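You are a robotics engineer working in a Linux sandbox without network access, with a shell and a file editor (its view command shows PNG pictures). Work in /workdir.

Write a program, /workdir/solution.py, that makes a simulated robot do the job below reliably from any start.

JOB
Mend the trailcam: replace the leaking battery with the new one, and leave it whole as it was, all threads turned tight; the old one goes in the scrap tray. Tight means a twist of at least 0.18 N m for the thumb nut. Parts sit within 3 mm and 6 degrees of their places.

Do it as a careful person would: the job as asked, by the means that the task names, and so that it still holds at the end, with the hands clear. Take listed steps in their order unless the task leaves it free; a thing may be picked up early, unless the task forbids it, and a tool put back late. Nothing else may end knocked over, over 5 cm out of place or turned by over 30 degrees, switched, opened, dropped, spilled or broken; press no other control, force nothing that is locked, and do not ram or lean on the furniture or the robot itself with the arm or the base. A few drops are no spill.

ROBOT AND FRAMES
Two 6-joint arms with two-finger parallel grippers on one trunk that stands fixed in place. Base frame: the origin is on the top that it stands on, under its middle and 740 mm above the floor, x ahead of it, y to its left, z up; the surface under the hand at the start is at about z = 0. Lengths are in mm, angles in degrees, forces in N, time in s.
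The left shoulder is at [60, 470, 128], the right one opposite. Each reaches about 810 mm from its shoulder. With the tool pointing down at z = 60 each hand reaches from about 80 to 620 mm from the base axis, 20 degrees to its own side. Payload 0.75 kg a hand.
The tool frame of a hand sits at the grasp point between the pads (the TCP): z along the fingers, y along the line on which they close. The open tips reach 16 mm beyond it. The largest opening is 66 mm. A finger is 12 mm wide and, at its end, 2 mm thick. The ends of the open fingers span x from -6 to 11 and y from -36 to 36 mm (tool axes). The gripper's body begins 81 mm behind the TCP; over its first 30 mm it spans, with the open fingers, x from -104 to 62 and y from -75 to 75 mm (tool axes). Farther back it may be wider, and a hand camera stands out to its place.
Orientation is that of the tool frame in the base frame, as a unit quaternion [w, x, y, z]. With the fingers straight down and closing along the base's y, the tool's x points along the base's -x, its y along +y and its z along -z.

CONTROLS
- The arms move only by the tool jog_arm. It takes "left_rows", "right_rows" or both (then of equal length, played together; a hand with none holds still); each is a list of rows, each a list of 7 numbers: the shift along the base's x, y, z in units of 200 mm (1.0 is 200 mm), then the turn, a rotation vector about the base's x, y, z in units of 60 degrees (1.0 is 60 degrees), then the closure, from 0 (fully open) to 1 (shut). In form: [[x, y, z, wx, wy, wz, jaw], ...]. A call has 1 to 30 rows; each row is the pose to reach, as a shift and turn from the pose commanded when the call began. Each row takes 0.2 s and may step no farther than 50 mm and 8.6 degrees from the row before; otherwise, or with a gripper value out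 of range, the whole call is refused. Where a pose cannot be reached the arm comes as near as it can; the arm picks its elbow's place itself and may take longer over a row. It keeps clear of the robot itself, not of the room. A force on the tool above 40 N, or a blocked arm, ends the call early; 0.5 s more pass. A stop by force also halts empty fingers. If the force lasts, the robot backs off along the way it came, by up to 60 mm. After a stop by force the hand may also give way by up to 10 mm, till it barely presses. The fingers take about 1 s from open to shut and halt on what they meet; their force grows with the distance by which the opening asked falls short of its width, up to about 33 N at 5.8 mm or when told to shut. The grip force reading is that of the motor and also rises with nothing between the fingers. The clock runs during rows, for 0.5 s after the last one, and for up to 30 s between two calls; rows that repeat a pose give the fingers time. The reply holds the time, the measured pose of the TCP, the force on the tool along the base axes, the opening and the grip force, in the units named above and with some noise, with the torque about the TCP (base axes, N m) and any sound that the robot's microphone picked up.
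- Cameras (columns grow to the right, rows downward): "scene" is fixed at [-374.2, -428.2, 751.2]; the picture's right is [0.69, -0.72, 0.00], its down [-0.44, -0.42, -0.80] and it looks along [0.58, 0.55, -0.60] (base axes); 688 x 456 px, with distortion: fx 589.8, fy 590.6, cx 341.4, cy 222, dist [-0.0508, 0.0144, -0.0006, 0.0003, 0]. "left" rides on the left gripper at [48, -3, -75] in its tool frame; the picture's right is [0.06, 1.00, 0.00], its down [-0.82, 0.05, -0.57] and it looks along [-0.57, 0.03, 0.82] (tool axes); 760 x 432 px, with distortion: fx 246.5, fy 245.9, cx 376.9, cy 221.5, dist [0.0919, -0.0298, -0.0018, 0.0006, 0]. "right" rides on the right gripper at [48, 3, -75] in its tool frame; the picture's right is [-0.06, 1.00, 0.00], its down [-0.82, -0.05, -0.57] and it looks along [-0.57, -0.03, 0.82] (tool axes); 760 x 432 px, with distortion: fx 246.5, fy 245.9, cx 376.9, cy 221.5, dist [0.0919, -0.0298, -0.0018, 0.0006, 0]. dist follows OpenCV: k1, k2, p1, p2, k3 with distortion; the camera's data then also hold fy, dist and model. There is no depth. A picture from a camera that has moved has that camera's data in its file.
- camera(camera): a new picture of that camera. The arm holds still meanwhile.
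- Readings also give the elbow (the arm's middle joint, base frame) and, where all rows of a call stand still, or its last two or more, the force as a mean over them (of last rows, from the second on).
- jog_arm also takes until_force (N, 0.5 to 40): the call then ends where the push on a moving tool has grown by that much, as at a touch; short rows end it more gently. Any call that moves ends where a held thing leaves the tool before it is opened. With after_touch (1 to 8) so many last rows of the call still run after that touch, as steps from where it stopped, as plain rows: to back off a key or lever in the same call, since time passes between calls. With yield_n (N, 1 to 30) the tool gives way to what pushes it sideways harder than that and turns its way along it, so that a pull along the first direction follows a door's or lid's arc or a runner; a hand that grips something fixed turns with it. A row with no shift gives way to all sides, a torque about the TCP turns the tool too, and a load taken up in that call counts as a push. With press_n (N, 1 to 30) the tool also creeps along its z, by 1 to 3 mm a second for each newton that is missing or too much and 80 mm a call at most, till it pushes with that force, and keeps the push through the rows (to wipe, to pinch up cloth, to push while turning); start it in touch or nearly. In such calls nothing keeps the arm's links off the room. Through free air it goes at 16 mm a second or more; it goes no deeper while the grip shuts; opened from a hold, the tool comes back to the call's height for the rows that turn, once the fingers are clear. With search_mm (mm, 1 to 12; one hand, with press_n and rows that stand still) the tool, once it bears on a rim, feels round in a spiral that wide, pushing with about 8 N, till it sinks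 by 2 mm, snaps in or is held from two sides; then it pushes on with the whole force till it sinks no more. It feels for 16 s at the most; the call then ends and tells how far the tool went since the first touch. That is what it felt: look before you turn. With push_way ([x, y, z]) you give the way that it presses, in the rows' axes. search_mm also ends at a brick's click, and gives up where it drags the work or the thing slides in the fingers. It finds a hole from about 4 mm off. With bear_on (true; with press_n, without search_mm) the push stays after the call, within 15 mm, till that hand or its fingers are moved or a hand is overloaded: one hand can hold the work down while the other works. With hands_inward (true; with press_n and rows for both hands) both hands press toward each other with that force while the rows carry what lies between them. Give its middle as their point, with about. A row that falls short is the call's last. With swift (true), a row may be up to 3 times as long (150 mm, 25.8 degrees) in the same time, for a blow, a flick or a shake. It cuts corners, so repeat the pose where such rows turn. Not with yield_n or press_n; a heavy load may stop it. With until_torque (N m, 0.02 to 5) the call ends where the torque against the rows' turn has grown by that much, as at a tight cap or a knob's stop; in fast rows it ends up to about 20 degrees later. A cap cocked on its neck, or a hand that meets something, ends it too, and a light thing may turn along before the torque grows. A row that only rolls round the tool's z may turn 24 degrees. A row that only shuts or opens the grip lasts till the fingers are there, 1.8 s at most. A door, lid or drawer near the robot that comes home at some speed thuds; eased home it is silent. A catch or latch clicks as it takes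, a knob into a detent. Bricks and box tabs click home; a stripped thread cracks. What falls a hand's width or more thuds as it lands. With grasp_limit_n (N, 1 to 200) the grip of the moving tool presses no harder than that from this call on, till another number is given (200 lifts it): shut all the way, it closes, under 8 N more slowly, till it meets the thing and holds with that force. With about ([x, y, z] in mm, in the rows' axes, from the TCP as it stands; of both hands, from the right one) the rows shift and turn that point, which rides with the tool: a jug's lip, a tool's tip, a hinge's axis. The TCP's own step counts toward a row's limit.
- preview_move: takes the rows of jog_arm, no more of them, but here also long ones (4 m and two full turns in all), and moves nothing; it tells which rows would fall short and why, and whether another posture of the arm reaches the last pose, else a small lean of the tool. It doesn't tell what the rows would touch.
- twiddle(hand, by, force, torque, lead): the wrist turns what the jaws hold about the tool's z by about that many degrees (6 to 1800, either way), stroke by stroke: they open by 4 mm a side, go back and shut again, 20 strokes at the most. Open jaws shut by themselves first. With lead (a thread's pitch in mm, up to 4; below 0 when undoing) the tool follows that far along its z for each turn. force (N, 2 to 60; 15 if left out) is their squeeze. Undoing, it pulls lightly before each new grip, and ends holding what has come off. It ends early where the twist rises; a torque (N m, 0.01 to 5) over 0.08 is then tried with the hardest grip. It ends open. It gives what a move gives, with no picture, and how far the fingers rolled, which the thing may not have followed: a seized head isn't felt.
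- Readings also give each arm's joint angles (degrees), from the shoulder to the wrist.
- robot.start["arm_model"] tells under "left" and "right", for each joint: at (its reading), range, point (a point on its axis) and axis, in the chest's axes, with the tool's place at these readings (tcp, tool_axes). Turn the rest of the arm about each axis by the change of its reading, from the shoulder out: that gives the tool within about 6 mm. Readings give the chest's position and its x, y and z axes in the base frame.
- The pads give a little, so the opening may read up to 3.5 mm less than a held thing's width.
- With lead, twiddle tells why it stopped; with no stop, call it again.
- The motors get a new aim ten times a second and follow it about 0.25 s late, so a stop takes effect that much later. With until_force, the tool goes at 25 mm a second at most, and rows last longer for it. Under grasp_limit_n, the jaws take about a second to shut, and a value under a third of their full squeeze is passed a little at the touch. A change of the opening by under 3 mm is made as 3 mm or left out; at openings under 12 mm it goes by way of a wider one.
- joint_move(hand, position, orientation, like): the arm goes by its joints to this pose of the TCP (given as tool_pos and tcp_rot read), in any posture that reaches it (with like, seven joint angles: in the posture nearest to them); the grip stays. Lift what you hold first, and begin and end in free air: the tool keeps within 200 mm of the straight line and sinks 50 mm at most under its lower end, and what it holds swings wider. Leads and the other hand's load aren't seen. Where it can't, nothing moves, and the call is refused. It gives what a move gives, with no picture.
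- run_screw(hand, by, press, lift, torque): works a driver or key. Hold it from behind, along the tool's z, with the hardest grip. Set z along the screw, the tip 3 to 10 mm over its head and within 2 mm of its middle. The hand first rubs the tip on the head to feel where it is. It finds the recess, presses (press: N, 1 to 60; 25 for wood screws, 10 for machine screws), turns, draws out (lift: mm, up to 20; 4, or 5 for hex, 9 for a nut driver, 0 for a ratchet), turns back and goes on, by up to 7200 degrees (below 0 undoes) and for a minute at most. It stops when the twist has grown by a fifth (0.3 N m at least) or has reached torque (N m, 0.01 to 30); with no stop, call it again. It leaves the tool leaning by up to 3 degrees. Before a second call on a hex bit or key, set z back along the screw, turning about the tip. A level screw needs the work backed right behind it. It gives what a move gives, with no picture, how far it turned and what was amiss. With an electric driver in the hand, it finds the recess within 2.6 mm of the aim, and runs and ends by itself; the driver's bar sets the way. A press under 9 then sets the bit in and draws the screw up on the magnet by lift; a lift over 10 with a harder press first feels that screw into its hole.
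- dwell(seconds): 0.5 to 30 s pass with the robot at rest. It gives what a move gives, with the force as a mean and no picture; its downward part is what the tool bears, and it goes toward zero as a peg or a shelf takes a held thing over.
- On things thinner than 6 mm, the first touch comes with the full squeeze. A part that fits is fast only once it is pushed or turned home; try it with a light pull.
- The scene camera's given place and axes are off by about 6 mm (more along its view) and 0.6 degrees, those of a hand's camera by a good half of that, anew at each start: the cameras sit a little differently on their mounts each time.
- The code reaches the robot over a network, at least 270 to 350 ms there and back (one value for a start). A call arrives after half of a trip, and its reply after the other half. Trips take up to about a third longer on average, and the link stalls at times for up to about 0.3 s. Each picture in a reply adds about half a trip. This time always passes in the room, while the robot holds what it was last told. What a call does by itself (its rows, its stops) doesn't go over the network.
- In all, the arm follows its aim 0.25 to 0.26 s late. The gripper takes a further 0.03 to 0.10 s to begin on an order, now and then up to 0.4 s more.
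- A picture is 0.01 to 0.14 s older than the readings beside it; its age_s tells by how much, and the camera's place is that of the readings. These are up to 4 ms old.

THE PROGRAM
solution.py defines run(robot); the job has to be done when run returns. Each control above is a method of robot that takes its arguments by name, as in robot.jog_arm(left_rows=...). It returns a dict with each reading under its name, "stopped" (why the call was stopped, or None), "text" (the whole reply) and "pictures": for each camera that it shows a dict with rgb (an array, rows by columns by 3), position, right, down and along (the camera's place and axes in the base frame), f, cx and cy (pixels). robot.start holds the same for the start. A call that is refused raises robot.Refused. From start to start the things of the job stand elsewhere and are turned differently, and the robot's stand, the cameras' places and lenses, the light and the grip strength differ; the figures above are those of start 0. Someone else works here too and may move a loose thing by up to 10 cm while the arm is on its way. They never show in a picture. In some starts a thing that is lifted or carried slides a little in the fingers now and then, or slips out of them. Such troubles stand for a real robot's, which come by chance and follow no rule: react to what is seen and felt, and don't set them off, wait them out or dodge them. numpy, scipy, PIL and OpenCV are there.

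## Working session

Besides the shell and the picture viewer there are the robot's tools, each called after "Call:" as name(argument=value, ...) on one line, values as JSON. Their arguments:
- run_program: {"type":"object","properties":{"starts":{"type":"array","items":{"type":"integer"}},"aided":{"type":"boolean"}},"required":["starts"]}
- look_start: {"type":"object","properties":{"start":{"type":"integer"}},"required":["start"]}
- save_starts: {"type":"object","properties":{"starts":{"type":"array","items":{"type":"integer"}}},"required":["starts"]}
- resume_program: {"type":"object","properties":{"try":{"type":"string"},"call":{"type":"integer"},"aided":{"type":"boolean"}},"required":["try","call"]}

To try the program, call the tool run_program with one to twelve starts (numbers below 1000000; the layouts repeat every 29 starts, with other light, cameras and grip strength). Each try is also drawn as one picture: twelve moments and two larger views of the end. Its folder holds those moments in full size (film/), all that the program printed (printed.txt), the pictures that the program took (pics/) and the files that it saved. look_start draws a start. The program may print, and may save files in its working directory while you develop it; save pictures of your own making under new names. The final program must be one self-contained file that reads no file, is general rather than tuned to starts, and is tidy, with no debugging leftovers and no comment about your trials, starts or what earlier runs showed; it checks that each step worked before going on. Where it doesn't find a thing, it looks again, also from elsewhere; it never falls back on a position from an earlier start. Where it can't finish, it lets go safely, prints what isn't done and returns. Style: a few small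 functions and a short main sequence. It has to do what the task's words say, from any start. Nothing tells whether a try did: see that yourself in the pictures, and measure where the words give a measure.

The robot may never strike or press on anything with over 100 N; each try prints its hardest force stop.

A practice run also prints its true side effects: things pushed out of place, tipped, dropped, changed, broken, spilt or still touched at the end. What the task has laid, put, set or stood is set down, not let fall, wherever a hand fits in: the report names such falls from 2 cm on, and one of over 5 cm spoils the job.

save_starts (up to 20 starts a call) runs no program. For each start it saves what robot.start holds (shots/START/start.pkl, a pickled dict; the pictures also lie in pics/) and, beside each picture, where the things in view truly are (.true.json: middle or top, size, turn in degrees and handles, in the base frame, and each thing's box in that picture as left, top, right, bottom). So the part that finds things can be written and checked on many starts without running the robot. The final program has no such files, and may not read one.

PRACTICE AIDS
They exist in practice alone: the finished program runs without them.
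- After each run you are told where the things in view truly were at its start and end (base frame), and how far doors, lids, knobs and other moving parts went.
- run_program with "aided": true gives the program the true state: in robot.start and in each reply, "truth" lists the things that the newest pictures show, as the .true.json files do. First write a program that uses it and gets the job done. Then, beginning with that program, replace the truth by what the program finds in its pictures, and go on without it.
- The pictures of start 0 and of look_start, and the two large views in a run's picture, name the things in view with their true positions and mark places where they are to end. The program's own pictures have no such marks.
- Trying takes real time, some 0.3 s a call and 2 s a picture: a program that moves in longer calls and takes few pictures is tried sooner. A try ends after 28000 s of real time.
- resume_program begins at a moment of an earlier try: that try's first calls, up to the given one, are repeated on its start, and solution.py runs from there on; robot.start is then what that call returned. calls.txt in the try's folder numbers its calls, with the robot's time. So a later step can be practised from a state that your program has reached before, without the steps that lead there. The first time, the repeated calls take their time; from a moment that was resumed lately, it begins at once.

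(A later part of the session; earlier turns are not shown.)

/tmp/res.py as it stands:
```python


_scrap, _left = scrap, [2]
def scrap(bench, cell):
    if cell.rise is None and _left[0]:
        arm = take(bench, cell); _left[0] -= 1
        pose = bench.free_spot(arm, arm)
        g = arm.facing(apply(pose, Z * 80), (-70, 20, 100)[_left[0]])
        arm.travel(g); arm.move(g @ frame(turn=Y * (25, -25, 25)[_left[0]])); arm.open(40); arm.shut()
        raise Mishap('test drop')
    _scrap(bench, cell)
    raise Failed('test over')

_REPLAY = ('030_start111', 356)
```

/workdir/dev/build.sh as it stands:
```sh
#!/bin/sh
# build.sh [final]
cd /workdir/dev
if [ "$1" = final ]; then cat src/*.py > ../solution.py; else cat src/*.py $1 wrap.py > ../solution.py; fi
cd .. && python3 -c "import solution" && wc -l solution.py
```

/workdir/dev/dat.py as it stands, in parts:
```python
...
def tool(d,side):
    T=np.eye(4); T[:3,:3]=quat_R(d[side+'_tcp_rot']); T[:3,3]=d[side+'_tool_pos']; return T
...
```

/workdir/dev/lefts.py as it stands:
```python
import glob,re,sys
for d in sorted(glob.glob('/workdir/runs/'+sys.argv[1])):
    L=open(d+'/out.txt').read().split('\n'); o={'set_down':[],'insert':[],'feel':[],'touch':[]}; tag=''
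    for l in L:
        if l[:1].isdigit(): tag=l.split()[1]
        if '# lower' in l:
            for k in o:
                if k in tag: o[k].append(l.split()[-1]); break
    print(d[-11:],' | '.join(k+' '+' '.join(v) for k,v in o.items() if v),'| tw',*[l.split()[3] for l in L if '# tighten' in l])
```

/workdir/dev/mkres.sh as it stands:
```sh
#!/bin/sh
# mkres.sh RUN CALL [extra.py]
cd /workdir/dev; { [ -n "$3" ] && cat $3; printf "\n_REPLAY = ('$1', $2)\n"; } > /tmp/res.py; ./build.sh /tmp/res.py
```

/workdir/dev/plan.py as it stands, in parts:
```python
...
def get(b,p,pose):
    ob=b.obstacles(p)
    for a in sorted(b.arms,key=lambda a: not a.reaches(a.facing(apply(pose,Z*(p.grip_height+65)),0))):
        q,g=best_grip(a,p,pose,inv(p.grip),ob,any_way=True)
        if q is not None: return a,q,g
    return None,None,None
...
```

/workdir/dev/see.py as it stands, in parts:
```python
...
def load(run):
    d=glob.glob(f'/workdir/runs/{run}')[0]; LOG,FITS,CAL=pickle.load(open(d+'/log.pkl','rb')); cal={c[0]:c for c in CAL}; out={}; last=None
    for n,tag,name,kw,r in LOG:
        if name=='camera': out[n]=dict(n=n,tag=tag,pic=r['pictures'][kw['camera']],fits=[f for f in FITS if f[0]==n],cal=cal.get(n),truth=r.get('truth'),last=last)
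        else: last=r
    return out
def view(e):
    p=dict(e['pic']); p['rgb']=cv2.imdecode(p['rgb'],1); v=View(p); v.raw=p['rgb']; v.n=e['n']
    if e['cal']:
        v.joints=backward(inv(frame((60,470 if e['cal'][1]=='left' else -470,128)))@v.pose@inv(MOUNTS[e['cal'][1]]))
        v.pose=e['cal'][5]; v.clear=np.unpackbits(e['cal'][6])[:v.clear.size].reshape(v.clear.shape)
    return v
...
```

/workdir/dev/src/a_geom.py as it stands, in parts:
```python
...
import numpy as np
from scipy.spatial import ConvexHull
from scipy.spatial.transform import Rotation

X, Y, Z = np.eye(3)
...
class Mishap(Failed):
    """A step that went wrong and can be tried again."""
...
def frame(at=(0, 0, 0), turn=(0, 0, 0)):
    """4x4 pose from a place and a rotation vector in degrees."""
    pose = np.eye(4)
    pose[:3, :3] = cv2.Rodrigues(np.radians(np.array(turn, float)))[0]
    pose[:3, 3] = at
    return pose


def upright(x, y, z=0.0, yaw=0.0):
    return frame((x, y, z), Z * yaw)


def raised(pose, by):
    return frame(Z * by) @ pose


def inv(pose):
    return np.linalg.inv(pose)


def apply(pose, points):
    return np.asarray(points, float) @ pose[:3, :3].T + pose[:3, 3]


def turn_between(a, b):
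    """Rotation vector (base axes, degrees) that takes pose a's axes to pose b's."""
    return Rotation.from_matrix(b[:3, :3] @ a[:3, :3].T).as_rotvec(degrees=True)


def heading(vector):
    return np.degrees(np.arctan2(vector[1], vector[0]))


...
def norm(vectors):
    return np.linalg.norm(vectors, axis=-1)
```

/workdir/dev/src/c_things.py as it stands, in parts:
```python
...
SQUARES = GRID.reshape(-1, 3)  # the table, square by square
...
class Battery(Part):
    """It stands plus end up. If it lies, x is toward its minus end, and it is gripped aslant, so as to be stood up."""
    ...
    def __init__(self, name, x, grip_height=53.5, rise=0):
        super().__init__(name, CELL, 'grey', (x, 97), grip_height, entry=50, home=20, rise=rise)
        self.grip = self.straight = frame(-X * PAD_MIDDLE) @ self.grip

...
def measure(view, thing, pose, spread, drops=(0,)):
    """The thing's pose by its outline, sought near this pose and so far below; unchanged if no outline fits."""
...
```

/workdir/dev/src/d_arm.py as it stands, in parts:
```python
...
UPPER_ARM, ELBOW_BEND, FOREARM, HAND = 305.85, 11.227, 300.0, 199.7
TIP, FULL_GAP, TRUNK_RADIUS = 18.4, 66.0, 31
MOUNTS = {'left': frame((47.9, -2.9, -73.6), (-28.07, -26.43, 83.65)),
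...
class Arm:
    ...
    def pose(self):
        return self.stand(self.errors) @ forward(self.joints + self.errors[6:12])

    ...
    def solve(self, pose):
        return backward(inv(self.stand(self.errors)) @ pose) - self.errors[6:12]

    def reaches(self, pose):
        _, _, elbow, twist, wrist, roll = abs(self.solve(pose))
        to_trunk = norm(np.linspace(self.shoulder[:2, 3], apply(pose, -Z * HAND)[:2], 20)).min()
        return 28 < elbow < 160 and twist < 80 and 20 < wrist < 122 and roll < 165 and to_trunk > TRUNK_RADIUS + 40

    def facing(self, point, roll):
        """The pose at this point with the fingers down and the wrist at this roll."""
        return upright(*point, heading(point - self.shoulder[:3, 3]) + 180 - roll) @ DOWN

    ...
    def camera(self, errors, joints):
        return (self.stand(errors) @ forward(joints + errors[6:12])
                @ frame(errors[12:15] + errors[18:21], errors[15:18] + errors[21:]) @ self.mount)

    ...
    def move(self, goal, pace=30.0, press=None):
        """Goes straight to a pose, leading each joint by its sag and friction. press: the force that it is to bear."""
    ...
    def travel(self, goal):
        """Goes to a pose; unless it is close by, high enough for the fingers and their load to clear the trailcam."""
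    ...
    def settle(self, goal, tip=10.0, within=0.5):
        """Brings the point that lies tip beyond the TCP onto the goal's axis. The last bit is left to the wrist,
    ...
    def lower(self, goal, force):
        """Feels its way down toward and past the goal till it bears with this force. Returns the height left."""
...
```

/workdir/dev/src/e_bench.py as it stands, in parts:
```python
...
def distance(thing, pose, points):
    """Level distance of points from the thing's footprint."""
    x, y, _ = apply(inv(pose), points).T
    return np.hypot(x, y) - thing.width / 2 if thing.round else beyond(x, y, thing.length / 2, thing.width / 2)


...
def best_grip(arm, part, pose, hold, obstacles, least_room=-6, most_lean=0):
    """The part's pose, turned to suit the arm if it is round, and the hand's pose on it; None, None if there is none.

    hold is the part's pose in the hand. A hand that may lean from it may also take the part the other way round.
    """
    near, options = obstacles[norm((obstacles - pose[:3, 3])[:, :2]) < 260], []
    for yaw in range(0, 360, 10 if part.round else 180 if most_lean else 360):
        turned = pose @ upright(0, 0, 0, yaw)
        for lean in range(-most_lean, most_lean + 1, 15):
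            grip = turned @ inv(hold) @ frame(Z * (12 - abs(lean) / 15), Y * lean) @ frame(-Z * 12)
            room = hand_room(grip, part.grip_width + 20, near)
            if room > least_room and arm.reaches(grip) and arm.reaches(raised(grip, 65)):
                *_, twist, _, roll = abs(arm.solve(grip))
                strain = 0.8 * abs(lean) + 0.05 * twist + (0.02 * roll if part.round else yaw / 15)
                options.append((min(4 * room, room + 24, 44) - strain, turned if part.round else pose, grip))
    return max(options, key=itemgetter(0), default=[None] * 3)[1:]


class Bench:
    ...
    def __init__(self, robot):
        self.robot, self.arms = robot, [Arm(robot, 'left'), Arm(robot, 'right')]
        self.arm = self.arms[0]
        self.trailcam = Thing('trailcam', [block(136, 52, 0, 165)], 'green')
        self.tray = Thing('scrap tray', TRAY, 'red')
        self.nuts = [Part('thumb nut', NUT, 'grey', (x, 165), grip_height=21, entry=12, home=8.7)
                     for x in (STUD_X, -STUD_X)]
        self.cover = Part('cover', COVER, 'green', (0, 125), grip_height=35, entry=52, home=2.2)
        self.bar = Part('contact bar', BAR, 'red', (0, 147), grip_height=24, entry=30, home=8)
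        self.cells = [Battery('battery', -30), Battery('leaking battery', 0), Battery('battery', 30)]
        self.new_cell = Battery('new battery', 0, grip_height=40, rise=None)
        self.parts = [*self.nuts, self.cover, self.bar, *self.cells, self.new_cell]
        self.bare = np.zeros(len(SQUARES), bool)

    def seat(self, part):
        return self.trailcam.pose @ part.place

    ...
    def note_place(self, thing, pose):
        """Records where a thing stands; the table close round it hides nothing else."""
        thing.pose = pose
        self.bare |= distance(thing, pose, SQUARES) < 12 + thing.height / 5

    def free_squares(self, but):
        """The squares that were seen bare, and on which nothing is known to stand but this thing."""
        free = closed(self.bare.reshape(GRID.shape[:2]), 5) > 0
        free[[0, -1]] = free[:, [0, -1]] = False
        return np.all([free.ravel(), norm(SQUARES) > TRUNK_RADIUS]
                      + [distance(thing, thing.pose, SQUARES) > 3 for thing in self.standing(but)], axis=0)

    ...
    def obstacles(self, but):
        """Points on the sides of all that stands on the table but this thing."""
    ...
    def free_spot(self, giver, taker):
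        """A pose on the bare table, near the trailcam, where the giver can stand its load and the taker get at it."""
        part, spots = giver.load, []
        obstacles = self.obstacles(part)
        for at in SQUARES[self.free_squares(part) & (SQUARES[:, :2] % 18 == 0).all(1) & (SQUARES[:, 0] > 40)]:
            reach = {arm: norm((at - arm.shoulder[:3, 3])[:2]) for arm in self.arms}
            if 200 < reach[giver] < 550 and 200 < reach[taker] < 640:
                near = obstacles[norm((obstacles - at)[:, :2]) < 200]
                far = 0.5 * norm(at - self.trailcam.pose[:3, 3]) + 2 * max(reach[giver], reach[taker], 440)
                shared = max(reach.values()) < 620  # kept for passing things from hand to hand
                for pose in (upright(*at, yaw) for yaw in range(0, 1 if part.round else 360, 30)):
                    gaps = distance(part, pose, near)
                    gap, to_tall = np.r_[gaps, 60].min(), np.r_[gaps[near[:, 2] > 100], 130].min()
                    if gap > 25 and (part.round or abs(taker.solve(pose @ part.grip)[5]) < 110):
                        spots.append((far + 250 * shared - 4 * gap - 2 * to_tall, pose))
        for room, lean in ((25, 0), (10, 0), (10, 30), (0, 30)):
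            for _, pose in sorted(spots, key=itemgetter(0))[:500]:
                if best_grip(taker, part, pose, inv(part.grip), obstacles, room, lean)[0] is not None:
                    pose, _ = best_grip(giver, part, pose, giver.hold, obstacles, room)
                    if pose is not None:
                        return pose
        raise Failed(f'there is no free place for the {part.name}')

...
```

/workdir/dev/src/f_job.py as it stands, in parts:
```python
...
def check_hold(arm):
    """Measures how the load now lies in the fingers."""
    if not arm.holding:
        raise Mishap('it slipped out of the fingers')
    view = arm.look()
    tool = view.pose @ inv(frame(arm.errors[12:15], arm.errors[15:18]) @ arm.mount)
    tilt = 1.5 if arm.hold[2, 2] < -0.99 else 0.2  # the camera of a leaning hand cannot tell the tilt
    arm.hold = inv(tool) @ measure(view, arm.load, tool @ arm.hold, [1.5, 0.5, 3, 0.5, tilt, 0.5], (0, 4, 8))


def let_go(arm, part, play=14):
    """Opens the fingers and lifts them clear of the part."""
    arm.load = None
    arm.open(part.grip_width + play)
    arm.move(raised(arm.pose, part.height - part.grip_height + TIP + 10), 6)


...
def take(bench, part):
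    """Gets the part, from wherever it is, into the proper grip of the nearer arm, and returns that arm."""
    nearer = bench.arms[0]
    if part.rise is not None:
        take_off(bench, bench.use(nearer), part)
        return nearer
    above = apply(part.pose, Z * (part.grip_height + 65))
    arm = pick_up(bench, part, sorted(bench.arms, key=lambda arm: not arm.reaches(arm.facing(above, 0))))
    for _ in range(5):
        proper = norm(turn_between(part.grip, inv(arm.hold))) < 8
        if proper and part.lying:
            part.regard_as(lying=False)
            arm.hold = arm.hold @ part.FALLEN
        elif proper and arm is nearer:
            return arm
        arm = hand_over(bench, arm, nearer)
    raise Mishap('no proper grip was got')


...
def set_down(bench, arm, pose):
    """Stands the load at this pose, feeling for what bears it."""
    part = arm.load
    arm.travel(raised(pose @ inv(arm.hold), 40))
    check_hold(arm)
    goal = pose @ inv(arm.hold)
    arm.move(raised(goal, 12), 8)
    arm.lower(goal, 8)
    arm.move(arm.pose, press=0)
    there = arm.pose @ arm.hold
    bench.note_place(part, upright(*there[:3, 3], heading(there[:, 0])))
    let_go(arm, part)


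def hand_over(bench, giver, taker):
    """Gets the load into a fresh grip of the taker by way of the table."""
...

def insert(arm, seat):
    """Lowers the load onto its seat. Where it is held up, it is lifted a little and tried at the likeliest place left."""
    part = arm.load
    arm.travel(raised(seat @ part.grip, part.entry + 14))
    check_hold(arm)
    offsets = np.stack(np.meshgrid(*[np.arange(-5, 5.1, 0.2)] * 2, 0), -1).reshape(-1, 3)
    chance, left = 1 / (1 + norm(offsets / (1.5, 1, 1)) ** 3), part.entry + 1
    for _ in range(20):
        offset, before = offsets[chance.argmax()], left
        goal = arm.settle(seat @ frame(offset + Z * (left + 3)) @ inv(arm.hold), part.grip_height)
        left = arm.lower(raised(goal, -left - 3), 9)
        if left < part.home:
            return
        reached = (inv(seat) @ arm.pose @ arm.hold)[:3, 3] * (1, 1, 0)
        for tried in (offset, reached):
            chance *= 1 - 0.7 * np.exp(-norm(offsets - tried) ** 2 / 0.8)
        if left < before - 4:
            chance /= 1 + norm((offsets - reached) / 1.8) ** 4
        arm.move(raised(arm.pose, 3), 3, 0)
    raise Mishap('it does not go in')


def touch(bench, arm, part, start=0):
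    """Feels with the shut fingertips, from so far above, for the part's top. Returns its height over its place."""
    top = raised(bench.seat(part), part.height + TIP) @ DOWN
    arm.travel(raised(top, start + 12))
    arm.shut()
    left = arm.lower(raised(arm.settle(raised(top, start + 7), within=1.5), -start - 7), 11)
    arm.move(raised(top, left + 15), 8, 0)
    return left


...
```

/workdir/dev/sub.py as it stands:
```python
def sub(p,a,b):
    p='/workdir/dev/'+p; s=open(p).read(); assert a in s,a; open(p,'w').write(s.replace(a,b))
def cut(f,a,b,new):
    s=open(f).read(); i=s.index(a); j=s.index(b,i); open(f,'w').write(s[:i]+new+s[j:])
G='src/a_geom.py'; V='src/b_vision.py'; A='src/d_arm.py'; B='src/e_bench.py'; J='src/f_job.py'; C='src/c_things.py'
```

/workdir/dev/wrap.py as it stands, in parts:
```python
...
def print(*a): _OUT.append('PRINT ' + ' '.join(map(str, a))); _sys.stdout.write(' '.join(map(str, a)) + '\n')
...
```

```bash
cd /workdir; cat > solution.py <<'EOF'
def run(robot):
    r = robot.camera(camera='right')
    print(robot.start['right_tool_pos'], robot.start['right_tcp_rot'])
    for t in r.get('truth') or []:
        if 'new' in t['name']: print({k: v for k, v in t.items() if k not in ('box', 'handles')})
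    raise RuntimeError('probe only')
EOF
sed -n '905,983p' runs/033_start116/out.txt | grep -v "^[0-9]" | cut -c1-170
```

```text
      # move to [ 202.  -300.2   40.3] err [ 0.1 -0.   0.1] dq [-0.03 -0.   -0.02  0.01  0.03  0.08] press 0
      # move to [ 201.9 -299.9   78.8] err [ 0.4  1.  -1.9] dq [ 0.09  0.4   0.01  0.01 -0.43  0.2 ] press None
      # move to [ 201.8 -298.6  213.4] err [-2.3 -3.2  0.4] dq [-0.08 -0.89  0.65  0.04  0.04  0.15] press None
      # move to [ 200.1 -302.3  213.4] err [-0.5 -0.8  1.3] dq [-0.17 -0.35 -0.02  0.13  0.14 -0.23] press None
      # move to [ 200.1 -302.3  140.5] err [-0.7  0.3 -0.7] dq [ 0.11  0.16  0.03  0.12  0.02 -0.12] press None
      # sightings new battery 0.85 [ 198. -304.] 0; 0.59 [ 298. -161.] 0; 0.57 [ 239. -234.] 0
      # best_sighting new battery grey 0.85 [ 198.2 -303.7    0.5] yaw 0.0 z [0. 0. 1.]
      # spot new battery True [ 198.2 -303.7    0.5] yaw 180.0 z [0. 0. 1.]
      # fit share 0.81 n 136 x [ 0.47  1.07 -0.09 -0.06  0.13  0.  ]
      # hover right new battery [ 197.8 -304.7    0.4] yaw -130.4 z [0. 0. 1.] grip [ 199.8 -302.4   40.4] yaw -130.4 z [ 0.  0. -1.]
      # move to [ 199.8 -302.4   75.8] err [ 0.3  0.3 -0.2] dq [-0.06  0.15 -0.07  0.07 -0.04 -0.2 ] press None
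      # likeness new battery 0.83
      # move to [ 199.8 -302.4   75.8] err [-0.6  0.4  0.3] dq [ 0.28 -0.08 -0.01 -0.11  0.04  0.25] press None
      # settle bias [ 0.11 -0.08 -0.2  -0.07  0.17  0.17] slack [0.28 0.32 0.37 0.18 0.22 0.27]
      # move to [ 199.7 -302.4   40.4] err [0.3 0.  0.9] dq [-0.04 -0.18 -0.07 -0.03  0.15 -0.25] press None
      # move to [ 199.8 -302.4   40.4] err [0.9 0.4 0.6] dq [-0.1  -0.01 -0.13 -0.05  0.01  0.21] press None
      # move to [ 199.8 -302.4   41. ] err [-0.6  0.4 -0.3] dq [-0.01  0.02  0.05  0.29 -0.1  -0.28] press None
      # settle bias [ 0.15 -0.02 -0.18 -0.13  0.15  0.26] slack [0.27 0.36 0.39 0.12 0.27 0.31]
      # move to [ 199.  -302.    80.7] err [ 0.4 -0.4 -0.2] dq [-0.22  0.12 -0.06  0.07  0.11 -0.04] press 0
      # fit share 0.96 n 68 x [-0.79 -0.69 -0.04  0.1   0.88 -0.  ]
      # fit share 0.96 n 68 x [-0.79 -0.69 -0.04  0.1   0.88 -0.  ]
      # fit share 0.96 n 68 x [-0.79 -0.69 -0.04  0.1   0.88 -0.  ]
      # check_hold new battery [-1.72  0.35 -0.35] [0.3  1.02 0.03]
      # move to [ 199.4 -302.5  235. ] err [-0.7 -1.   1.3] dq [ 0.15 -0.32 -0.03 -0.19  0.2   0.39] press None
      # move to [148.6 -22.6 235. ] err [-1.5 -1.4  0.9] dq [ 0.16 -0.44  0.49  0.   -0.17  0.12] press None
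      # move to [148.6 -22.6 201. ] err [ 1.5 -0.5 -2.1] dq [-0.2   0.04  0.35  0.   -0.25  0.1 ] press None
      # fit share 0.87 n 68 x [ 0.1  -0.26 -0.03  0.03  0.03 -0.01]
      # fit share 0.87 n 68 x [ 0.1  -0.22 -0.09  0.    0.05 -0.  ]
      # fit share 0.87 n 68 x [ 0.1  -0.26 -0.03  0.03  0.03 -0.  ]
      # check_hold new battery [-1.66  0.13 -0.44] [0.3  1.06 0.02]
      # move to [148.7 -23.5 191.4] err [-1.6  0.6  1.4] dq [ 0.25 -0.16 -0.02 -0.07 -0.13  0.17] press None
      # move to [148.7 -23.5 191.4] err [-0.1  0.1  1.3] dq [ 0.05 -0.2   0.06 -0.08 -0.15  0.05] press None
      # move to [148.7 -23.5 191.4] err [-0.4 -0.5  0.9] dq [ 0.07 -0.03 -0.11 -0.08  0.26  0.08] press None
      # move to [148.6 -23.5 192.3] err [ 0.1 -0.1  0. ] dq [-0.03 -0.09  0.13  0.02 -0.14 -0.03] press None
      # settle bias [ 0.03  0.23 -0.42 -0.06  0.27  0.14] slack [0.19 0.53 0.41 0.1  0.14 0.39]
      # move to [148.6 -23.5 189.3] err [ 0.1 -0.7 -0.5] dq [-0.01 -0.02  0.12 -0.06  0.05  0.04] press 0.0
      # move to [148.6 -23.5 185.8] err [0.2 0.3 0.9] dq [-0.01  0.06 -0.25 -0.02  0.2   0.01] press 0.0
      # move to [148.6 -23.5 183.7] err [ 0.  -0.3  1.1] dq [ 0.   -0.07 -0.11 -0.02  0.18 -0.01] press 0.3
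      # move to [148.6 -23.5 181.8] err [ 0.6  0.4 -0.1] dq [-0.03  0.03 -0.03 -0.09 -0.09 -0.08] press 1.0
      # move to [148.6 -23.5 175.7] err [ 0.3 -0.8 -0.9] dq [-0.03 -0.03  0.22 -0.05 -0.04  0.33] press 0.0
      # move to [148.6 -23.5 168.8] err [0.3 0.1 1.4] dq [-0.05 -0.1  -0.11  0.02  0.06 -0.09] press 0.0
      # move to [148.6 -23.5 167.2] err [ 0.  -1.9 -2.4] dq [-0.05 -0.15  0.69  0.03 -0.3   0.34] press 1.1
      # move to [148.6 -23.5 158.8] err [0.2 0.3 4.5] dq [-0.04 -0.45 -0.19  0.03  0.07 -0.18] press 0.0
      # move to [148.6 -23.5 160.3] err [0.3 0.7 2.7] dq [-0.05 -0.15 -0.3   0.06  0.12  0.14] press 5.7
      # lower left 25.6
```

Call:
resume_program(try="033_start116", call=428, aided=true)

```text
start 116: the program crashed; ended at 908 s after 1 calls; force stops 0; side effects: cam cell new is still touched; picture: runs/035_start116/film.png
truly, at the start (base frame, mm): new battery middle [149.0, -170.0, 25.0], turned -37.0 degrees; top cover middle [140.0, -30.0, 145.0], turned -90.0 degrees; thumb nut middle [140.0, 26.0, 174.0], turned -90.0 degrees; thumb nut middle [140.0, -86.0, 174.0], turned -90.0 degrees; leaflet middle [450.0, 368.0, 133.0], turned -103.0 degrees
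truly, at the end (base frame, mm): battery middle [140.0, 0.0, 122.0], turned -90.0 degrees; battery middle [140.0, -60.0, 122.0], turned -90.0 degrees; new battery middle [140.0, -31.0, 156.0], turned 145.0 degrees; contact bar middle [366.0, -205.0, 6.0], turned -121.0 degrees; top cover middle [60.0, -237.0, 20.0], turned -30.0 degrees; thumb nut middle [238.0, -222.0, 9.0], turned -29.0 degrees; thumb nut middle [312.0, -132.0, 9.0], turned -28.0 degrees; leaking battery middle [110.0, 154.0, 29.0], turned -143.0 degrees; cam scrap top [108.0, 153.0, 4.0], turned -53.0 degrees; scrap tray middle [108.0, 153.0, 13.0], turned -53.0 degrees; leaflet middle [450.0, 368.0, 133.0], turned -103.0 degrees
[134.6, -28.2, 172.1] [-0.024, -0.702, 0.711, 0.028]
{'name': 'new battery', 'centre': [140.0, -31.0, 156.0], 'size': [26.0, 26.0, 50.0], 'yaw': 145.0, 'tilt': 1, 'foot_top_z': [131.0, 181.0]}
Traceback (most recent call last):
  File "solution.py", line 6, in run
    raise RuntimeError('probe only')
RuntimeError: probe only
```

```bash
cd /workdir/dev; python3 lefts.py '0[23][35]_*' | sed 's/|.*//' | cut -c1-130 | paste - -
```

```text
/023_start0 set_down 0.2 0.1 0.4 2.6 0.5 0.9 0.3 	/023_start1 set_down -0.1 -0.5 5.0 1.6 1.5 
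023_start16 set_down -0.4 -0.7 2.7 1.4 0.5 	/023_start2 set_down -0.7 -1.4 1.0 1.0 0.2 
023_start22 set_down -0.3 -0.6 1.0 2.1 0.6 	023_start23 set_down -1.2 -1.9 0.6 1.4 0.8 -1.4 
023_start24 set_down -1.2 -1.8 5.1 0.5 1.6 	023_start25 set_down 1.7 1.0 4.0 6.2 0.7 -1.4 
/023_start3 set_down -1.1 0.1 1.1 2.6 0.5 	/023_start4 set_down -0.4 0.1 2.4 1.7 0.4 
/023_start5 set_down -0.6 -0.3 1.7 3.2 0.4 	/023_start7 set_down -0.6 -0.5 1.8 3.8 0.1 
25_start100 set_down -0.7 -0.9 1.0 0.9 -0.1 0.1 	25_start101 set_down -1.2 0.3 3.7 1.5 0.9 
25_start102 set_down -1.4 -0.9 1.4 4.7 0.2 	25_start103 set_down -0.5 -0.6 3.5 2.3 1.0 
25_start104 set_down -0.9 -2.2 2.5 1.6 1.3 0.0 0.7 	25_start105 set_down -0.7 -1.6 2.1 1.2 0.4 -0.1 
25_start106 set_down -2.8 -0.9 1.7 3.6 0.1 	25_start107 set_down -2.2 -4.9 -0.4 2.3 -1.5 
25_start108 set_down -0.7 3.4 0.4 1.6 0.1 1.1 	25_start109 set_down -0.3 -0.9 0.9 1.3 0.5 1.1 
25_start110 set_down -1.2 -1.7 	25_start111 set_down -1.0 -1.3 4.4 1.0 
33_start112 set_down -0.2 -0.8 1.6 44.3 -0.1 0.0 	33_start113 set_down -1.4 1.1 0.3 1.2 0.2 1.5 
33_start114 set_down -0.4 4.1 2.6 1.3 0.2 	33_start115 set_down -0.9 -0.5 2.0 1.8 0.2 -1.0 2.0 
33_start116 set_down 0.3 0.2 0.5 2.5 0.5 0.0 0.4 	33_start117 set_down -1.0 -1.7 3.5 0.5 1.1 
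33_start118 set_down -2.0 -2.6 -0.1 -0.0 0.1 	33_start119 set_down -2.0 -0.0 0.6 2.1 -0.5 
33_start120 set_down -1.0 -0.3 2.0 1.2 -0.1 	33_start121 set_down -0.8 -0.1 1.7 2.6 0.6 
33_start122 set_down -0.7 -1.4 2.2 1.5 1.0 -0.2 	33_start123 set_down 0.3 0.4 2.6 2.1 1.0 -1.9 Traceback (most recent call last):
  File "/workdir/dev/lefts.py", line 3, in <module>
    L=open(d+'/out.txt').read().split('\n'); o={'set_down':[],'insert':[],'feel':[],'touch':[]}; tag=''
      ~~~~^^^^^^^^^^^^^^
FileNotFoundError: [Errno 2] No such file or directory: '/workdir/runs/035_start116/out.txt'
```

```bash
cd /workdir/dev; cat > /tmp/e.py <<'EOF'
from sub import *
sub(C,"entry=50, home=20,","entry=50, home=12,")
sub(A,'''    def facing(self, point, roll):''','''    def forearm_room(self, pose, obstacles):
        """Distance from the forearm, with the hand at this pose, to the nearest of these points."""
        swing, lift, *_ = self.solve(pose)
        elbow = apply(self.shoulder @ frame(turn=Z * swing) @ frame(turn=Y * (lift + ELBOW_BEND)), Z * UPPER_ARM)
        return cdist(np.linspace(elbow, apply(pose, -Z * HAND), 12), obstacles).min() - FOREARM_RADIUS

    def facing(self, point, roll):''')
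sub(A,"TIP, FULL_GAP, TRUNK_RADIUS = 18.4, 66.0, 31","TIP, FULL_GAP, TRUNK_RADIUS, FOREARM_RADIUS = 18.4, 66.0, 31, 55")
sub(G,"from scipy.spatial import ConvexHull\n","from scipy.spatial import ConvexHull\nfrom scipy.spatial.distance import cdist\n")
sub(B,"""            if room > least_room and arm.reaches(grip) and arm.reaches(raised(grip, 65)):
""","""            if room > least_room and arm.reaches(grip) and arm.reaches(raised(grip, 65)):
""")
EOF
python3 /tmp/e.py 2>&1 || (cp /tmp/e.py ./e_tmp.py; python3 e_tmp.py); grep -n "44.3" -B22 ../runs/033_start112/out.txt | grep -v "^[0-9]*-      # \(fit\|settle\)" | cut -c1-260 | head -30; ls ../runs/01[567]_start*/bench.pkl | wc -l
```

```text
Traceback (most recent call last):
  File "/tmp/e.py", line 1, in <module>
    from sub import *
ModuleNotFoundError: No module named 'sub'
45-      # register 0.9529534017466106 [-93.24   6.93  -0.53  -0.01  -0.24   8.22   0.92  -0.23   0.01   4.25   1.07  -5.62   0.08  -0.39   0.01  -0.22  -0.08  -0.09]
47-      # register 0.9632618172479336 [-94.43   6.87  -0.68   0.    -0.22   8.31   0.93  -0.21   0.01   4.3    1.01  -5.53  -0.07  -0.35   0.02  -0.2   -0.06  -0.09]
50-      # register 0.8432135677898446 [-7.16  6.05 -1.38  0.07 -0.27 -2.65 -0.29 -0.05 -0.07  3.66 -1.68  1.02  0.   -0.    0.02 -0.03 -0.02  0.02]
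53-      # register 0.8550829538200343 [-7.6   1.85 -1.48  0.11 -0.27 -2.71 -0.3   0.02 -0.03  3.81 -1.54  1.05  0.64 -0.2   0.01 -0.24  0.21  0.02]
55-      # register 0.9096521072014004 [-4.31 -8.07  0.69  0.09 -0.27 -3.05 -0.34  0.    0.05  4.19 -0.26  1.15  0.46 -0.41 -0.03 -0.23 -0.1   0.02]
58-      # register 0.8660949906055686 [-4.95 -8.47  0.67  0.08 -0.27 -2.94 -0.33 -0.01  0.04  4.17 -0.23  1.25  0.5  -0.44 -0.03 -0.23 -0.11  0.02]
60-      # register 0.9484866985144588 [ -4.26 -10.86   1.16   0.07  -0.27  -2.94  -0.33  -0.03  -0.     4.19   0.1    1.27   0.37  -0.27  -0.04  -0.21  -0.1    0.02]
62-      # register 0.959737244864345 [ -3.13 -10.36   0.91   0.09  -0.3   -3.12  -0.35  -0.02  -0.01   4.22   0.11   1.06   0.32  -0.2   -0.04  -0.18  -0.12   0.02]
64-      # register 0.955593742654506 [-8.7  -7.24  0.66  0.09 -0.32 -2.73 -0.3  -0.05 -0.04  4.18  0.07  0.92 -0.    0.   -0.01 -0.01  0.04  0.01]
66:      # register 0.9946967044031396 [-7.55 -8.33  0.86  0.09 -0.31 -2.77 -0.31 -0.04 -0.02  4.17  0.33  0.96 -0.04 -0.14 -0.01 -0.2  -0.07  0.01]
--
522-235 remove/take/take_off/lift/move t=521.1 l p=[134.1, 69.7, 212.7] j7=-14.7 F=[1.6, -6.4, 3.1] Tz=-0.01 gap=12.7/33.1 
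523-      # move to [154.   76.5 210.1] err [ 0.1 -1.5  2.4] dq [-0.07  0.11 -0.61  0.07  0.23 -0.27] press 0
524-236 remove/set_down/travel/move t=523.9 l p=[134.0, 68.6, 221.0] j7=-14.6 F=[-0.1, -2.9, -0.3] Tz=-0.01 gap=12.7/32.6 
525-      # move to [154.1  75.  219. ] err [-0.1 -1.1  1.7] dq [ 0.03 -0.04 -0.26 -0.17 -0.07 -0.07] press None
526-237 remove/set_down/travel/move t=527.2 l p=[353.4, 156.5, 217.5] j7=-66.1 F=[-9.1, 7.6, -5.7] Tz=0.05 gap=12.7/33.0 
527-238 remove/set_down/travel/move t=530.6 l p=[516.9, 222.1, 219.2] j7=-97.8 F=[-3.2, 1.5, -2.0] Tz=0.05 gap=12.7/33.1 
528-      # move to [526.1 241.1 219. ] err [-1.4  0.3  4.3] dq [ 0.01 -0.22 -0.45 -0.1   0.55 -0.02] press None
529-239 remove/set_down/travel/move t=532.6 l p=[531.4, 215.0, 196.4] j7=-97.8 F=[8.4, -4.4, 3.6] Tz=0.01 gap=12.7/32.7 
530-      # move to [540.3 234.1 197.8] err [-0.7  0.9  2.8] dq [-0.01 -1.18  1.63  0.19 -1.03  0.02] press None
531-240 remove/set_down/travel/move t=535.4 l p=[532.5, 211.5, 66.2] j7=-97.7 F=[9.0, -3.9, 3.8] Tz=-0.02 gap=12.7/33.1 
532-      # move to [540.3 234.1  65.1] err [ 2.2 -0.9  5.2] dq [ 0.07 -0.27 -0.52 -0.12  0.06 -0.09] press None
533-241 remove/set_down/check_hold/look PICTURE left
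537-      # check_hold contact bar [-1.33  0.12 -0.63] [ 0.18  0.39 -0.04]
538-242 remove/set_down/move t=538.5 l p=[535.6, 210.1, 55.1] j7=-97.7 F=[-1.4, 0.6, 11.3] Tz=-0.04 gap=12.7/32.8 {'hardest press of base, trunk or arm so far': '40 N'}
539-      # move to [540.6 235.   36.6] err [ 5.1 -3.2 22.6] dq [-0.02 -2.13 -0.51 -0.04 -0.16 -0.03] press None
540-243 remove/set_down/lower/move t=541.0 l p=[533.5, 212.4, 63.2] j7=-97.7 F=[-3.3, 1.7, 5.6] Tz=0.0 gap=12.7/33.3 {'hardest press of base, trunk or arm so far': '40 N'}
541-      # move to [540.6 235.   56.3] err [ 2.9 -0.9 11.2] dq [ 0.01 -0.96 -0.43  0.17  0.01 -0.16] press 0.0
542-244 remove/set_down/lower/move t=543.2 l p=[531.2, 213.3, 64.7] j7=-98.0 F=[6.1, -3.5, 7.1] Tz=0.0 gap=12.7/33.4 {'hardest press of base, trunk or arm so far': '40 N'}
543-      # move to [540.6 235.   64.4] err [0.6 0.1 4.5] dq [ 0.04 -0.41 -0.13  0.02  0.13  0.2 ] press 3.5
29
```

```bash
cd /workdir/dev; cat > e_tmp.py <<'EOF'
from sub import *
cut(A,"    def forearm_room","    def facing",'''    def clears(self, pose, obstacles):
        """Whether the forearm passes all these points when the hand is at this pose."""
        swing, lift, *_ = self.solve(pose)
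        elbow = apply(self.shoulder @ frame(turn=Z * swing) @ frame(turn=Y * (lift + ELBOW_BEND)), Z * UPPER_ARM)
        return cdist(np.linspace(elbow, apply(pose, -Z * HAND), 15), obstacles).min() > FOREARM_RADIUS + 10

''')
sub(A,"18.4, 66.0, 31, 55","18.4, 66.0, 31, 40")
sub(A,"to_trunk > TRUNK_RADIUS + 40","to_trunk > TRUNK_RADIUS + ARM_RADIUS")
sub(A,"FOREARM_RADIUS","ARM_RADIUS")
sub(B,"arm.reaches(grip) and arm.reaches(raised(grip, 65)):","arm.reaches(grip) and arm.reaches(raised(grip, 65)) and arm.clears(grip, tall):")
sub(B,"""    near, options = obstacles[norm((obstacles - pose[:3, 3])[:, :2]) < 260], []
""","""    near, tall = obstacles[norm((obstacles - pose[:3, 3])[:, :2]) < 260], obstacles[obstacles[:, 2] > 150]
    options = []
""")
sub(B,"""        self.bare = np.zeros(len(SQUARES), bool)
""","""        self.bare = np.zeros(len(SQUARES), bool)
        self.spots = (SQUARES[:, :2] % 18 == 0).all(1) & (SQUARES[:, 0] > 40)  # where parts may be laid aside
""")
sub(B,"SQUARES[self.free_squares(part) & (SQUARES[:, :2] % 18 == 0).all(1) & (SQUARES[:, 0] > 40)]","SQUARES[self.free_squares(part) & self.spots]")
cut(J,"    arm.lower(goal, 8)\n","    let_go(arm, part)\n\n\ndef hand_over",'''    if arm.lower(goal, 8) > 10:
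        bench.spots &= distance(part, pose, SQUARES) > 30
        raise Mishap('something was in the way')
    arm.move(arm.pose, press=0)
    there = arm.pose @ arm.hold
    bench.note_place(part, upright(*there[:2, 3], pose[2, 3], heading(there[:, 0])))
''')
cut(J,"def insert(arm, seat):","def touch(",'''def seek(arm, seat, tries):
    """Lowers the load toward its seat; where it is held up, lifts it a little and tries the likeliest place left.

    Returns the height left.
    """
    part, offsets = arm.load, np.stack(np.meshgrid(*[np.arange(-5, 5.1, 0.2)] * 2, 0), -1).reshape(-1, 3)
    chance, left = 1 / (1 + norm(offsets / (1.5, 1, 1)) ** 3), part.entry + 1
    for _ in range(tries):
        offset, before = offsets[chance.argmax()], left
        goal = arm.settle(seat @ frame(offset + Z * (left + 3)) @ inv(arm.hold), part.grip_height)
        left = arm.lower(raised(goal, -left - 3), 9)
        if left < part.home:
            break
        reached = (inv(seat) @ arm.pose @ arm.hold)[:3, 3] * (1, 1, 0)
        for tried in (offset, reached):
            chance *= 1 - 0.7 * np.exp(-norm(offsets - tried) ** 2 / 0.8)
        if left < before - 4:
            chance /= 1 + norm((offsets - reached) / 2.5) ** 4
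        arm.move(raised(arm.pose, 3), 3, 0)
    return left


def insert(arm, seat):
    """Puts the load onto its seat. Being held up shifts it in the fingers, so it is drawn out and measured in between."""
    part = arm.load
    for tries in (1, 1, 2, 4) if isinstance(part, Battery) else (6, 14):
        arm.travel(raised(seat @ part.grip, part.entry + 14))
        check_hold(arm)
        if not held_properly(arm):
            raise Mishap('it has turned in the fingers')
        left = seek(arm, seat, tries)
        if left < part.home:
            return
        arm.move(raised(arm.pose, part.entry - left + 5), 4, 0)
    raise Mishap('it does not go in')


''')
sub(J,"""        proper = norm(turn_between(part.grip, inv(arm.hold))) < 8
        if proper and part.lying:""","""        if held_properly(arm) and part.lying:""")
sub(J,"elif proper and arm is nearer","elif held_properly(arm) and arm is nearer")
sub(J,"def let_go(",'''def held_properly(arm):
    return norm(turn_between(arm.load.grip, inv(arm.hold))) < 8


def let_go(''')
EOF
python3 e_tmp.py; sed -i 's/any_way=True/most_lean=30/' plan.py; time python3 plan.py 6 2>&1 | cut -c1-200
```

```text
29 [ 324 -126] [ 252 -216] [  54 -234] [ 378 -198] tray relay [306.   0.] cell right lean 15 room 19 [ 198. -288.    0.] [] 4.4s
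30 [108 162] [144 270] [270 558] [ 54 216] tray 70 cell left lean 0 room 36  [] 3.2s
31 [ 72 180] [108 270] [270 468] [234 612] tray 29 cell left lean 0 room 21  ['contact bar 1/2'] 2.9s
32 [162 288] [378  72] [270 -18] [180 234] tray 44 cell left lean 0 room 18  ['contact bar 1/2'] 3.0s
33 [234 306] [324 324] [288 468] [378 144] tray 52 cell left lean 0 room 21  ['contact bar 2/7'] 3.4s
34 [ 90 162] [432 252] [360 360] [324 468] tray 30 cell left lean 0 room 8  [] 4.8s
35 [ 72 180] [126 252] [288 414] [396 108] tray 35 cell left lean 30 room 35 [180. 306.   0.] [] 3.6s
36 [360 162] [324 288] [288 432] [270 576] tray 35 cell left lean 0 room 21  [] 3.7s
37 [252 270] [306 108] [270 414] [396  54] tray 22 cell right lean 0 room 47 [288. -36.   0.] ['scrap tray 1/5'] 2.7s
38 [ 54 180] [324 126] [270 468] [ 54 252] tray 79 cell right lean 0 room 34 [342.   0.   0.] ['cover 1/5'] 3.0s
39 [108 162] [126 252] [288 540] [ 54 216] tray 49 cell left lean 0 room 26  [] 3.7s
40 [414 288] [ 90 180] [324 396] [324 504] tray 20 cell left lean 0 room 39  [] 4.4s
41 [396 234] [306 324] [288 468] [378 360] tray 25 cell left lean 15 room 25 [198. 324.   0.] ['contact bar 2/5'] 3.7s
42 [162 288] [108 252] [234 576] [396  54] tray relay [306. -18.] cell left lean 15 room 22 [216. 234.   0.] ['scrap tray 1/1', 'contact bar 3/7', 'cover 1/2'] 2.5s
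43 [ 54 270] [234 360] [252 540] [396  54] tray 21 cell left lean 0 room 23  [] 2.1s
44 [108 162] [306 360] [288 504] [ 54 234] tray 24 cell left lean 0 room 38  [] 3.3s
45 [108 162] [126 252] [342 432] [432 234] tray 22 cell left lean 0 room 20  [] 4.1s
46 [ 72 162] [ 72 252] [306 504] [396 144] tray 64 cell right lean 0 room 77 [144. -36.   0.] ['contact bar 1/7'] 3.8s
47 [126 180] [ 72 252] [270 468] [ 54 180] tray 23 cell right lean 0 room 41 [144.   0.   0.] ['contact bar 2/4'] 2.9s
48 [ 72 270] [198 324] [396  54] [234 576] tray 14 cell left lean 0 room 22  ['contact bar 1/4', 'cover 1/6'] 2.0s
49 [360 324] [ 90 270] [288 450] [414 162] tray 23 cell left lean 0 room 39  ['contact bar 2/6'] 3.7s
50 [162 288] [216 612] [270  18] [360  18] tray 34 cell left lean 0 room 16  ['cover 1/3', 'thumb nut 1/7'] 2.7s
51 [270 288] [ 54 180] [360 162] [270 432] tray 60 cell left lean 0 room 26  [] 3.7s
52 [ 72 180] [126 252] [378 162] [324 432] tray 67 cell left lean 15 room 12 [ 54. 252.   0.] [] 3.6s
53 [ 72 180] [126 252] [288 540] [234 270] tray 88 cell left lean 0 room 21  [] 3.0s
54 [324 126] [198 252] [396  54] [270 126] tray 32 cell right lean 0 room 62 [270. -36.   0.] ['contact bar 2/3'] 3.2s
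55 [216 342] [234 576] [ 54 144] [198 -54] tray 32 cell left lean 15 room 19 [270. 486.   0.] ['contact bar 1/6'] 3.4s
56 [180 306] [396  54] [216 612] [306 -18] tray 23 cell left lean 0 room 26  ['scrap tray 1/5'] 3.2s
57 [252 324] [342 126] [270 468] [324 252] tray 21 cell right lean 0 room 96 [342.   0.   0.] [] 2.9s
{'scrap tray': array([ 3, 71]), 'new battery': array([  0, 136]), 'contact bar': array([ 18, 132]), 'cover': array([  4, 121]), 'thumb nut': array([  1, 283])}
real	6m6.937s
user	5m54.459s
sys	0m8.887s
```

```bash
cd /workdir/dev; cat > x_old.py <<'EOF'

def set_down(bench, arm, pose):
    part = arm.load
    arm.travel(raised(pose @ inv(arm.hold), 40))
    check_hold(arm)
    goal = pose @ inv(arm.hold)
    arm.move(raised(goal, 12), 8)
    arm.lower(goal, 8)
    arm.move(arm.pose, press=0)
    there = arm.pose @ arm.hold
    bench.note_place(part, upright(*there[:3, 3], heading(there[:, 0])))
    let_go(arm, part)
EOF
./mkres.sh 033_start116 431 x_old.py
```

```text
1445 solution.py
```

Call:
resume_program(try="033_start116", call=431, aided=true)

```text
start 116: the program ran to its end; ended at 1702 s after 376 calls; force stops 0; side effects: none; picture: runs/036_start116/film.png
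truly, at the start (base frame, mm): new battery middle [149.0, -170.0, 25.0], turned -37.0 degrees; top cover middle [140.0, -30.0, 145.0], turned -90.0 degrees; thumb nut middle [140.0, 26.0, 174.0], turned -90.0 degrees; thumb nut middle [140.0, -86.0, 174.0], turned -90.0 degrees; leaflet middle [450.0, 368.0, 133.0], turned -103.0 degrees
truly, at the end (base frame, mm): top cover middle [139.0, -31.0, 145.0], turned -90.0 degrees; thumb nut middle [140.0, 26.0, 174.0], turned 74.0 degrees; thumb nut middle [140.0, -86.0, 174.0], turned 130.0 degrees; leaking battery middle [110.0, 154.0, 29.0], turned -143.0 degrees; cam scrap top [108.0, 153.0, 4.0], turned -53.0 degrees; leaflet middle [450.0, 368.0, 133.0], turned -103.0 degrees; scrap tray middle [108.0, 153.0, 13.0], turned -53.0 degrees
The trailcam is mended.
```

```bash
cd /workdir/dev; python3 lefts.py '036_*'; awk '/^431 /{f=1} f' ../runs/036_start116/out.txt | grep "check_hold\|T ('new\|lower left\|PRINT\|# fit" | head -30 | cut -c1-160
```

```text
36_start116 set_down 0.3 0.2 0.5 2.5 0.5 0.0 0.4 | insert 25.6 9.8 0.6 -0.2 5.0 5.3 | feel 0.1 0.1 -0.1 0.9 1.1 | touch -0.8 | tw 0.33 0.32
      # lower left 25.6
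      T ('new battery', '[141.0, -29.0, 154.0]', 145.0, 6)
      T ('new battery', '[142.0, -29.0, 183.0]', 145.0, 6)
      T ('new battery', '[141.0, -29.0, 183.0]', 145.0, 6)
435 fit/insert/check_hold/look PICTURE right
      # fit share 0.86 n 70 x [ 1.48 -0.19  3.58 -0.09 -2.14 -0.  ]
      # fit share 0.88 n 70 x [ 1.48 -0.2   3.59 -0.08 -2.15 -0.  ]
      # fit share 0.55 n 73 x [ 1.6  -0.19  0.69 -0.15 -1.12 -0.01]
      # check_hold new battery [ 1.54 -0.14  3.12] [ 0.23 -1.08  0.02]
      T ('new battery', '[141.0, -29.0, 172.0]', 145.0, 5)
      T ('new battery', '[140.0, -28.0, 172.0]', 145.0, 5)
      T ('new battery', '[140.0, -29.0, 174.0]', 146.0, 5)
      T ('new battery', '[140.0, -30.0, 170.0]', 145.0, 5)
      T ('new battery', '[140.0, -30.0, 166.0]', 145.0, 5)
      T ('new battery', '[140.0, -30.0, 163.0]', 145.0, 5)
      T ('new battery', '[140.0, -29.0, 157.0]', 145.0, 5)
      T ('new battery', '[140.0, -29.0, 151.0]', 145.0, 5)
      T ('new battery', '[140.0, -29.0, 146.0]', 145.0, 4)
      T ('new battery', '[140.0, -29.0, 144.0]', 145.0, 4)
      T ('new battery', '[140.0, -29.0, 141.0]', 145.0, 4)
      T ('new battery', '[140.0, -28.0, 140.0]', 145.0, 4)
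      T ('new battery', '[139.0, -29.0, 136.0]', 146.0, 4)
      T ('new battery', '[139.0, -29.0, 134.0]', 145.0, 4)
      T ('new battery', '[139.0, -28.0, 134.0]', 145.0, 4)
      T ('new battery', '[139.0, -29.0, 129.0]', 146.0, 5)
      T ('new battery', '[139.0, -29.0, 129.0]', 145.0, 4)
      # lower left 9.8
      T ('new battery', '[140.0, -29.0, 122.0]', 147.0, 0)
      # lower left 0.1
      # fit share 0.87 n 198 x [-0.37 -0.04 -0.25  0.   -0.03  0.02]
```

```bash
cd /workdir/dev; cat > t_tilt.py <<'EOF'
from see import *
for run in ['036_start116']+[d[14:] for d in sorted(glob.glob('/workdir/runs/033_*'))]:
    E=load(run); n=435 if run.startswith('036') else [n for n in E if 'insert/check_hold' in E[n]['tag']][0]
    e=E[n]; v=view(e); _,side,err,_,mount,_,_,hold=e['cal']
    p=Battery('n',0,40); tool=v.pose@inv(frame(err[12:15],err[15:18])@mount); o=[]
    for sp in ([1.5,.5,3,.5,1.5,.5],[1.5,.5,3,.5,3,.5],[1.5,.5,3,.5,6,.5],[1.5,.5,1.5,.5,6,.5]):
        h=inv(tool)@measure(v,p,tool@hold,sp,(0,4,8)); T=p.grip@h
        o.append('%5.1f %5.1f t%5.1f'%(T[0,3],T[2,3],turn_between(np.eye(4),T)[1]))
    print(run,' | '.join(o))
EOF
python3 t_tilt.py
```

```text
036_start116   1.5   3.1 t -1.1 |   1.4   2.2 t -2.2 |   1.3   1.7 t -2.8 |   1.2   1.0 t -3.7
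033_start112  -1.6   0.1 t  0.9 |  -1.6   0.1 t  0.9 |  -1.6   0.1 t  0.9 |  -1.6   0.0 t  0.9
033_start113  -1.8 -10.0 t  2.3 |  -1.8 -10.0 t  2.3 |  -1.8 -10.0 t  2.4 |  -1.8 -10.0 t  2.3
033_start114   0.4  -0.7 t  0.3 |   0.3  -0.8 t  0.2 |   0.3  -0.7 t  0.3 |   0.3  -0.8 t  0.2
033_start115  -1.6   2.4 t  0.9 |  -1.6   2.5 t  0.9 |  -1.6   2.5 t  0.9 |  -1.6   2.4 t  0.9
033_start116  -1.7  -0.4 t  1.1 |  -1.7  -0.4 t  1.1 |  -1.7  -0.4 t  1.1 |  -1.6  -0.3 t  1.1
033_start117   0.2 -13.8 t  2.2 |   0.1 -13.9 t  2.1 |   0.1 -14.0 t  2.0 |   0.1 -14.1 t  1.9
033_start118   0.5  -1.3 t  0.3 |   0.5  -1.2 t  0.4 |   0.5  -1.1 t  0.5 |   0.5  -1.3 t  0.3
033_start119  -0.4  -4.1 t  1.5 |  -0.4  -3.7 t  1.9 |  -0.4  -3.5 t  2.1 |  -0.2  -2.5 t  3.0
033_start120  -0.8  -0.1 t  0.6 |  -0.8  -0.1 t  0.6 |  -0.8  -0.1 t  0.7 |  -0.8  -0.2 t  0.6
033_start121  -0.6  -0.2 t  0.2 |  -0.6  -0.2 t  0.2 |  -0.6  -0.2 t  0.2 |  -0.6  -0.3 t  0.2
033_start122  -1.6   0.8 t  0.8 |  -1.6   0.8 t  0.8 |  -1.6   0.8 t  0.8 |  -1.6   0.8 t  0.7
033_start123  -1.4   0.5 t  1.2 |  -1.4   0.5 t  1.2 |  -1.4   0.5 t  1.2 |  -1.4   0.4 t  1.0
```

```bash
cd /workdir/dev; cat > e_tmp.py <<'EOF'
from sub import *
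sub(J,"""    tilt = 1.5 if arm.hold[2, 2] < -0.99 else 0.2  # the camera of a leaning hand cannot tell the tilt
""","""    leaning = arm.hold[2, 2] > -0.99  # from there the camera cannot tell a tilt
    tilt = 0.2 if leaning else 5 if isinstance(arm.load, Battery) else 1.5
""")
EOF
python3 e_tmp.py; ./build.sh
```

```text
1432 solution.py
```

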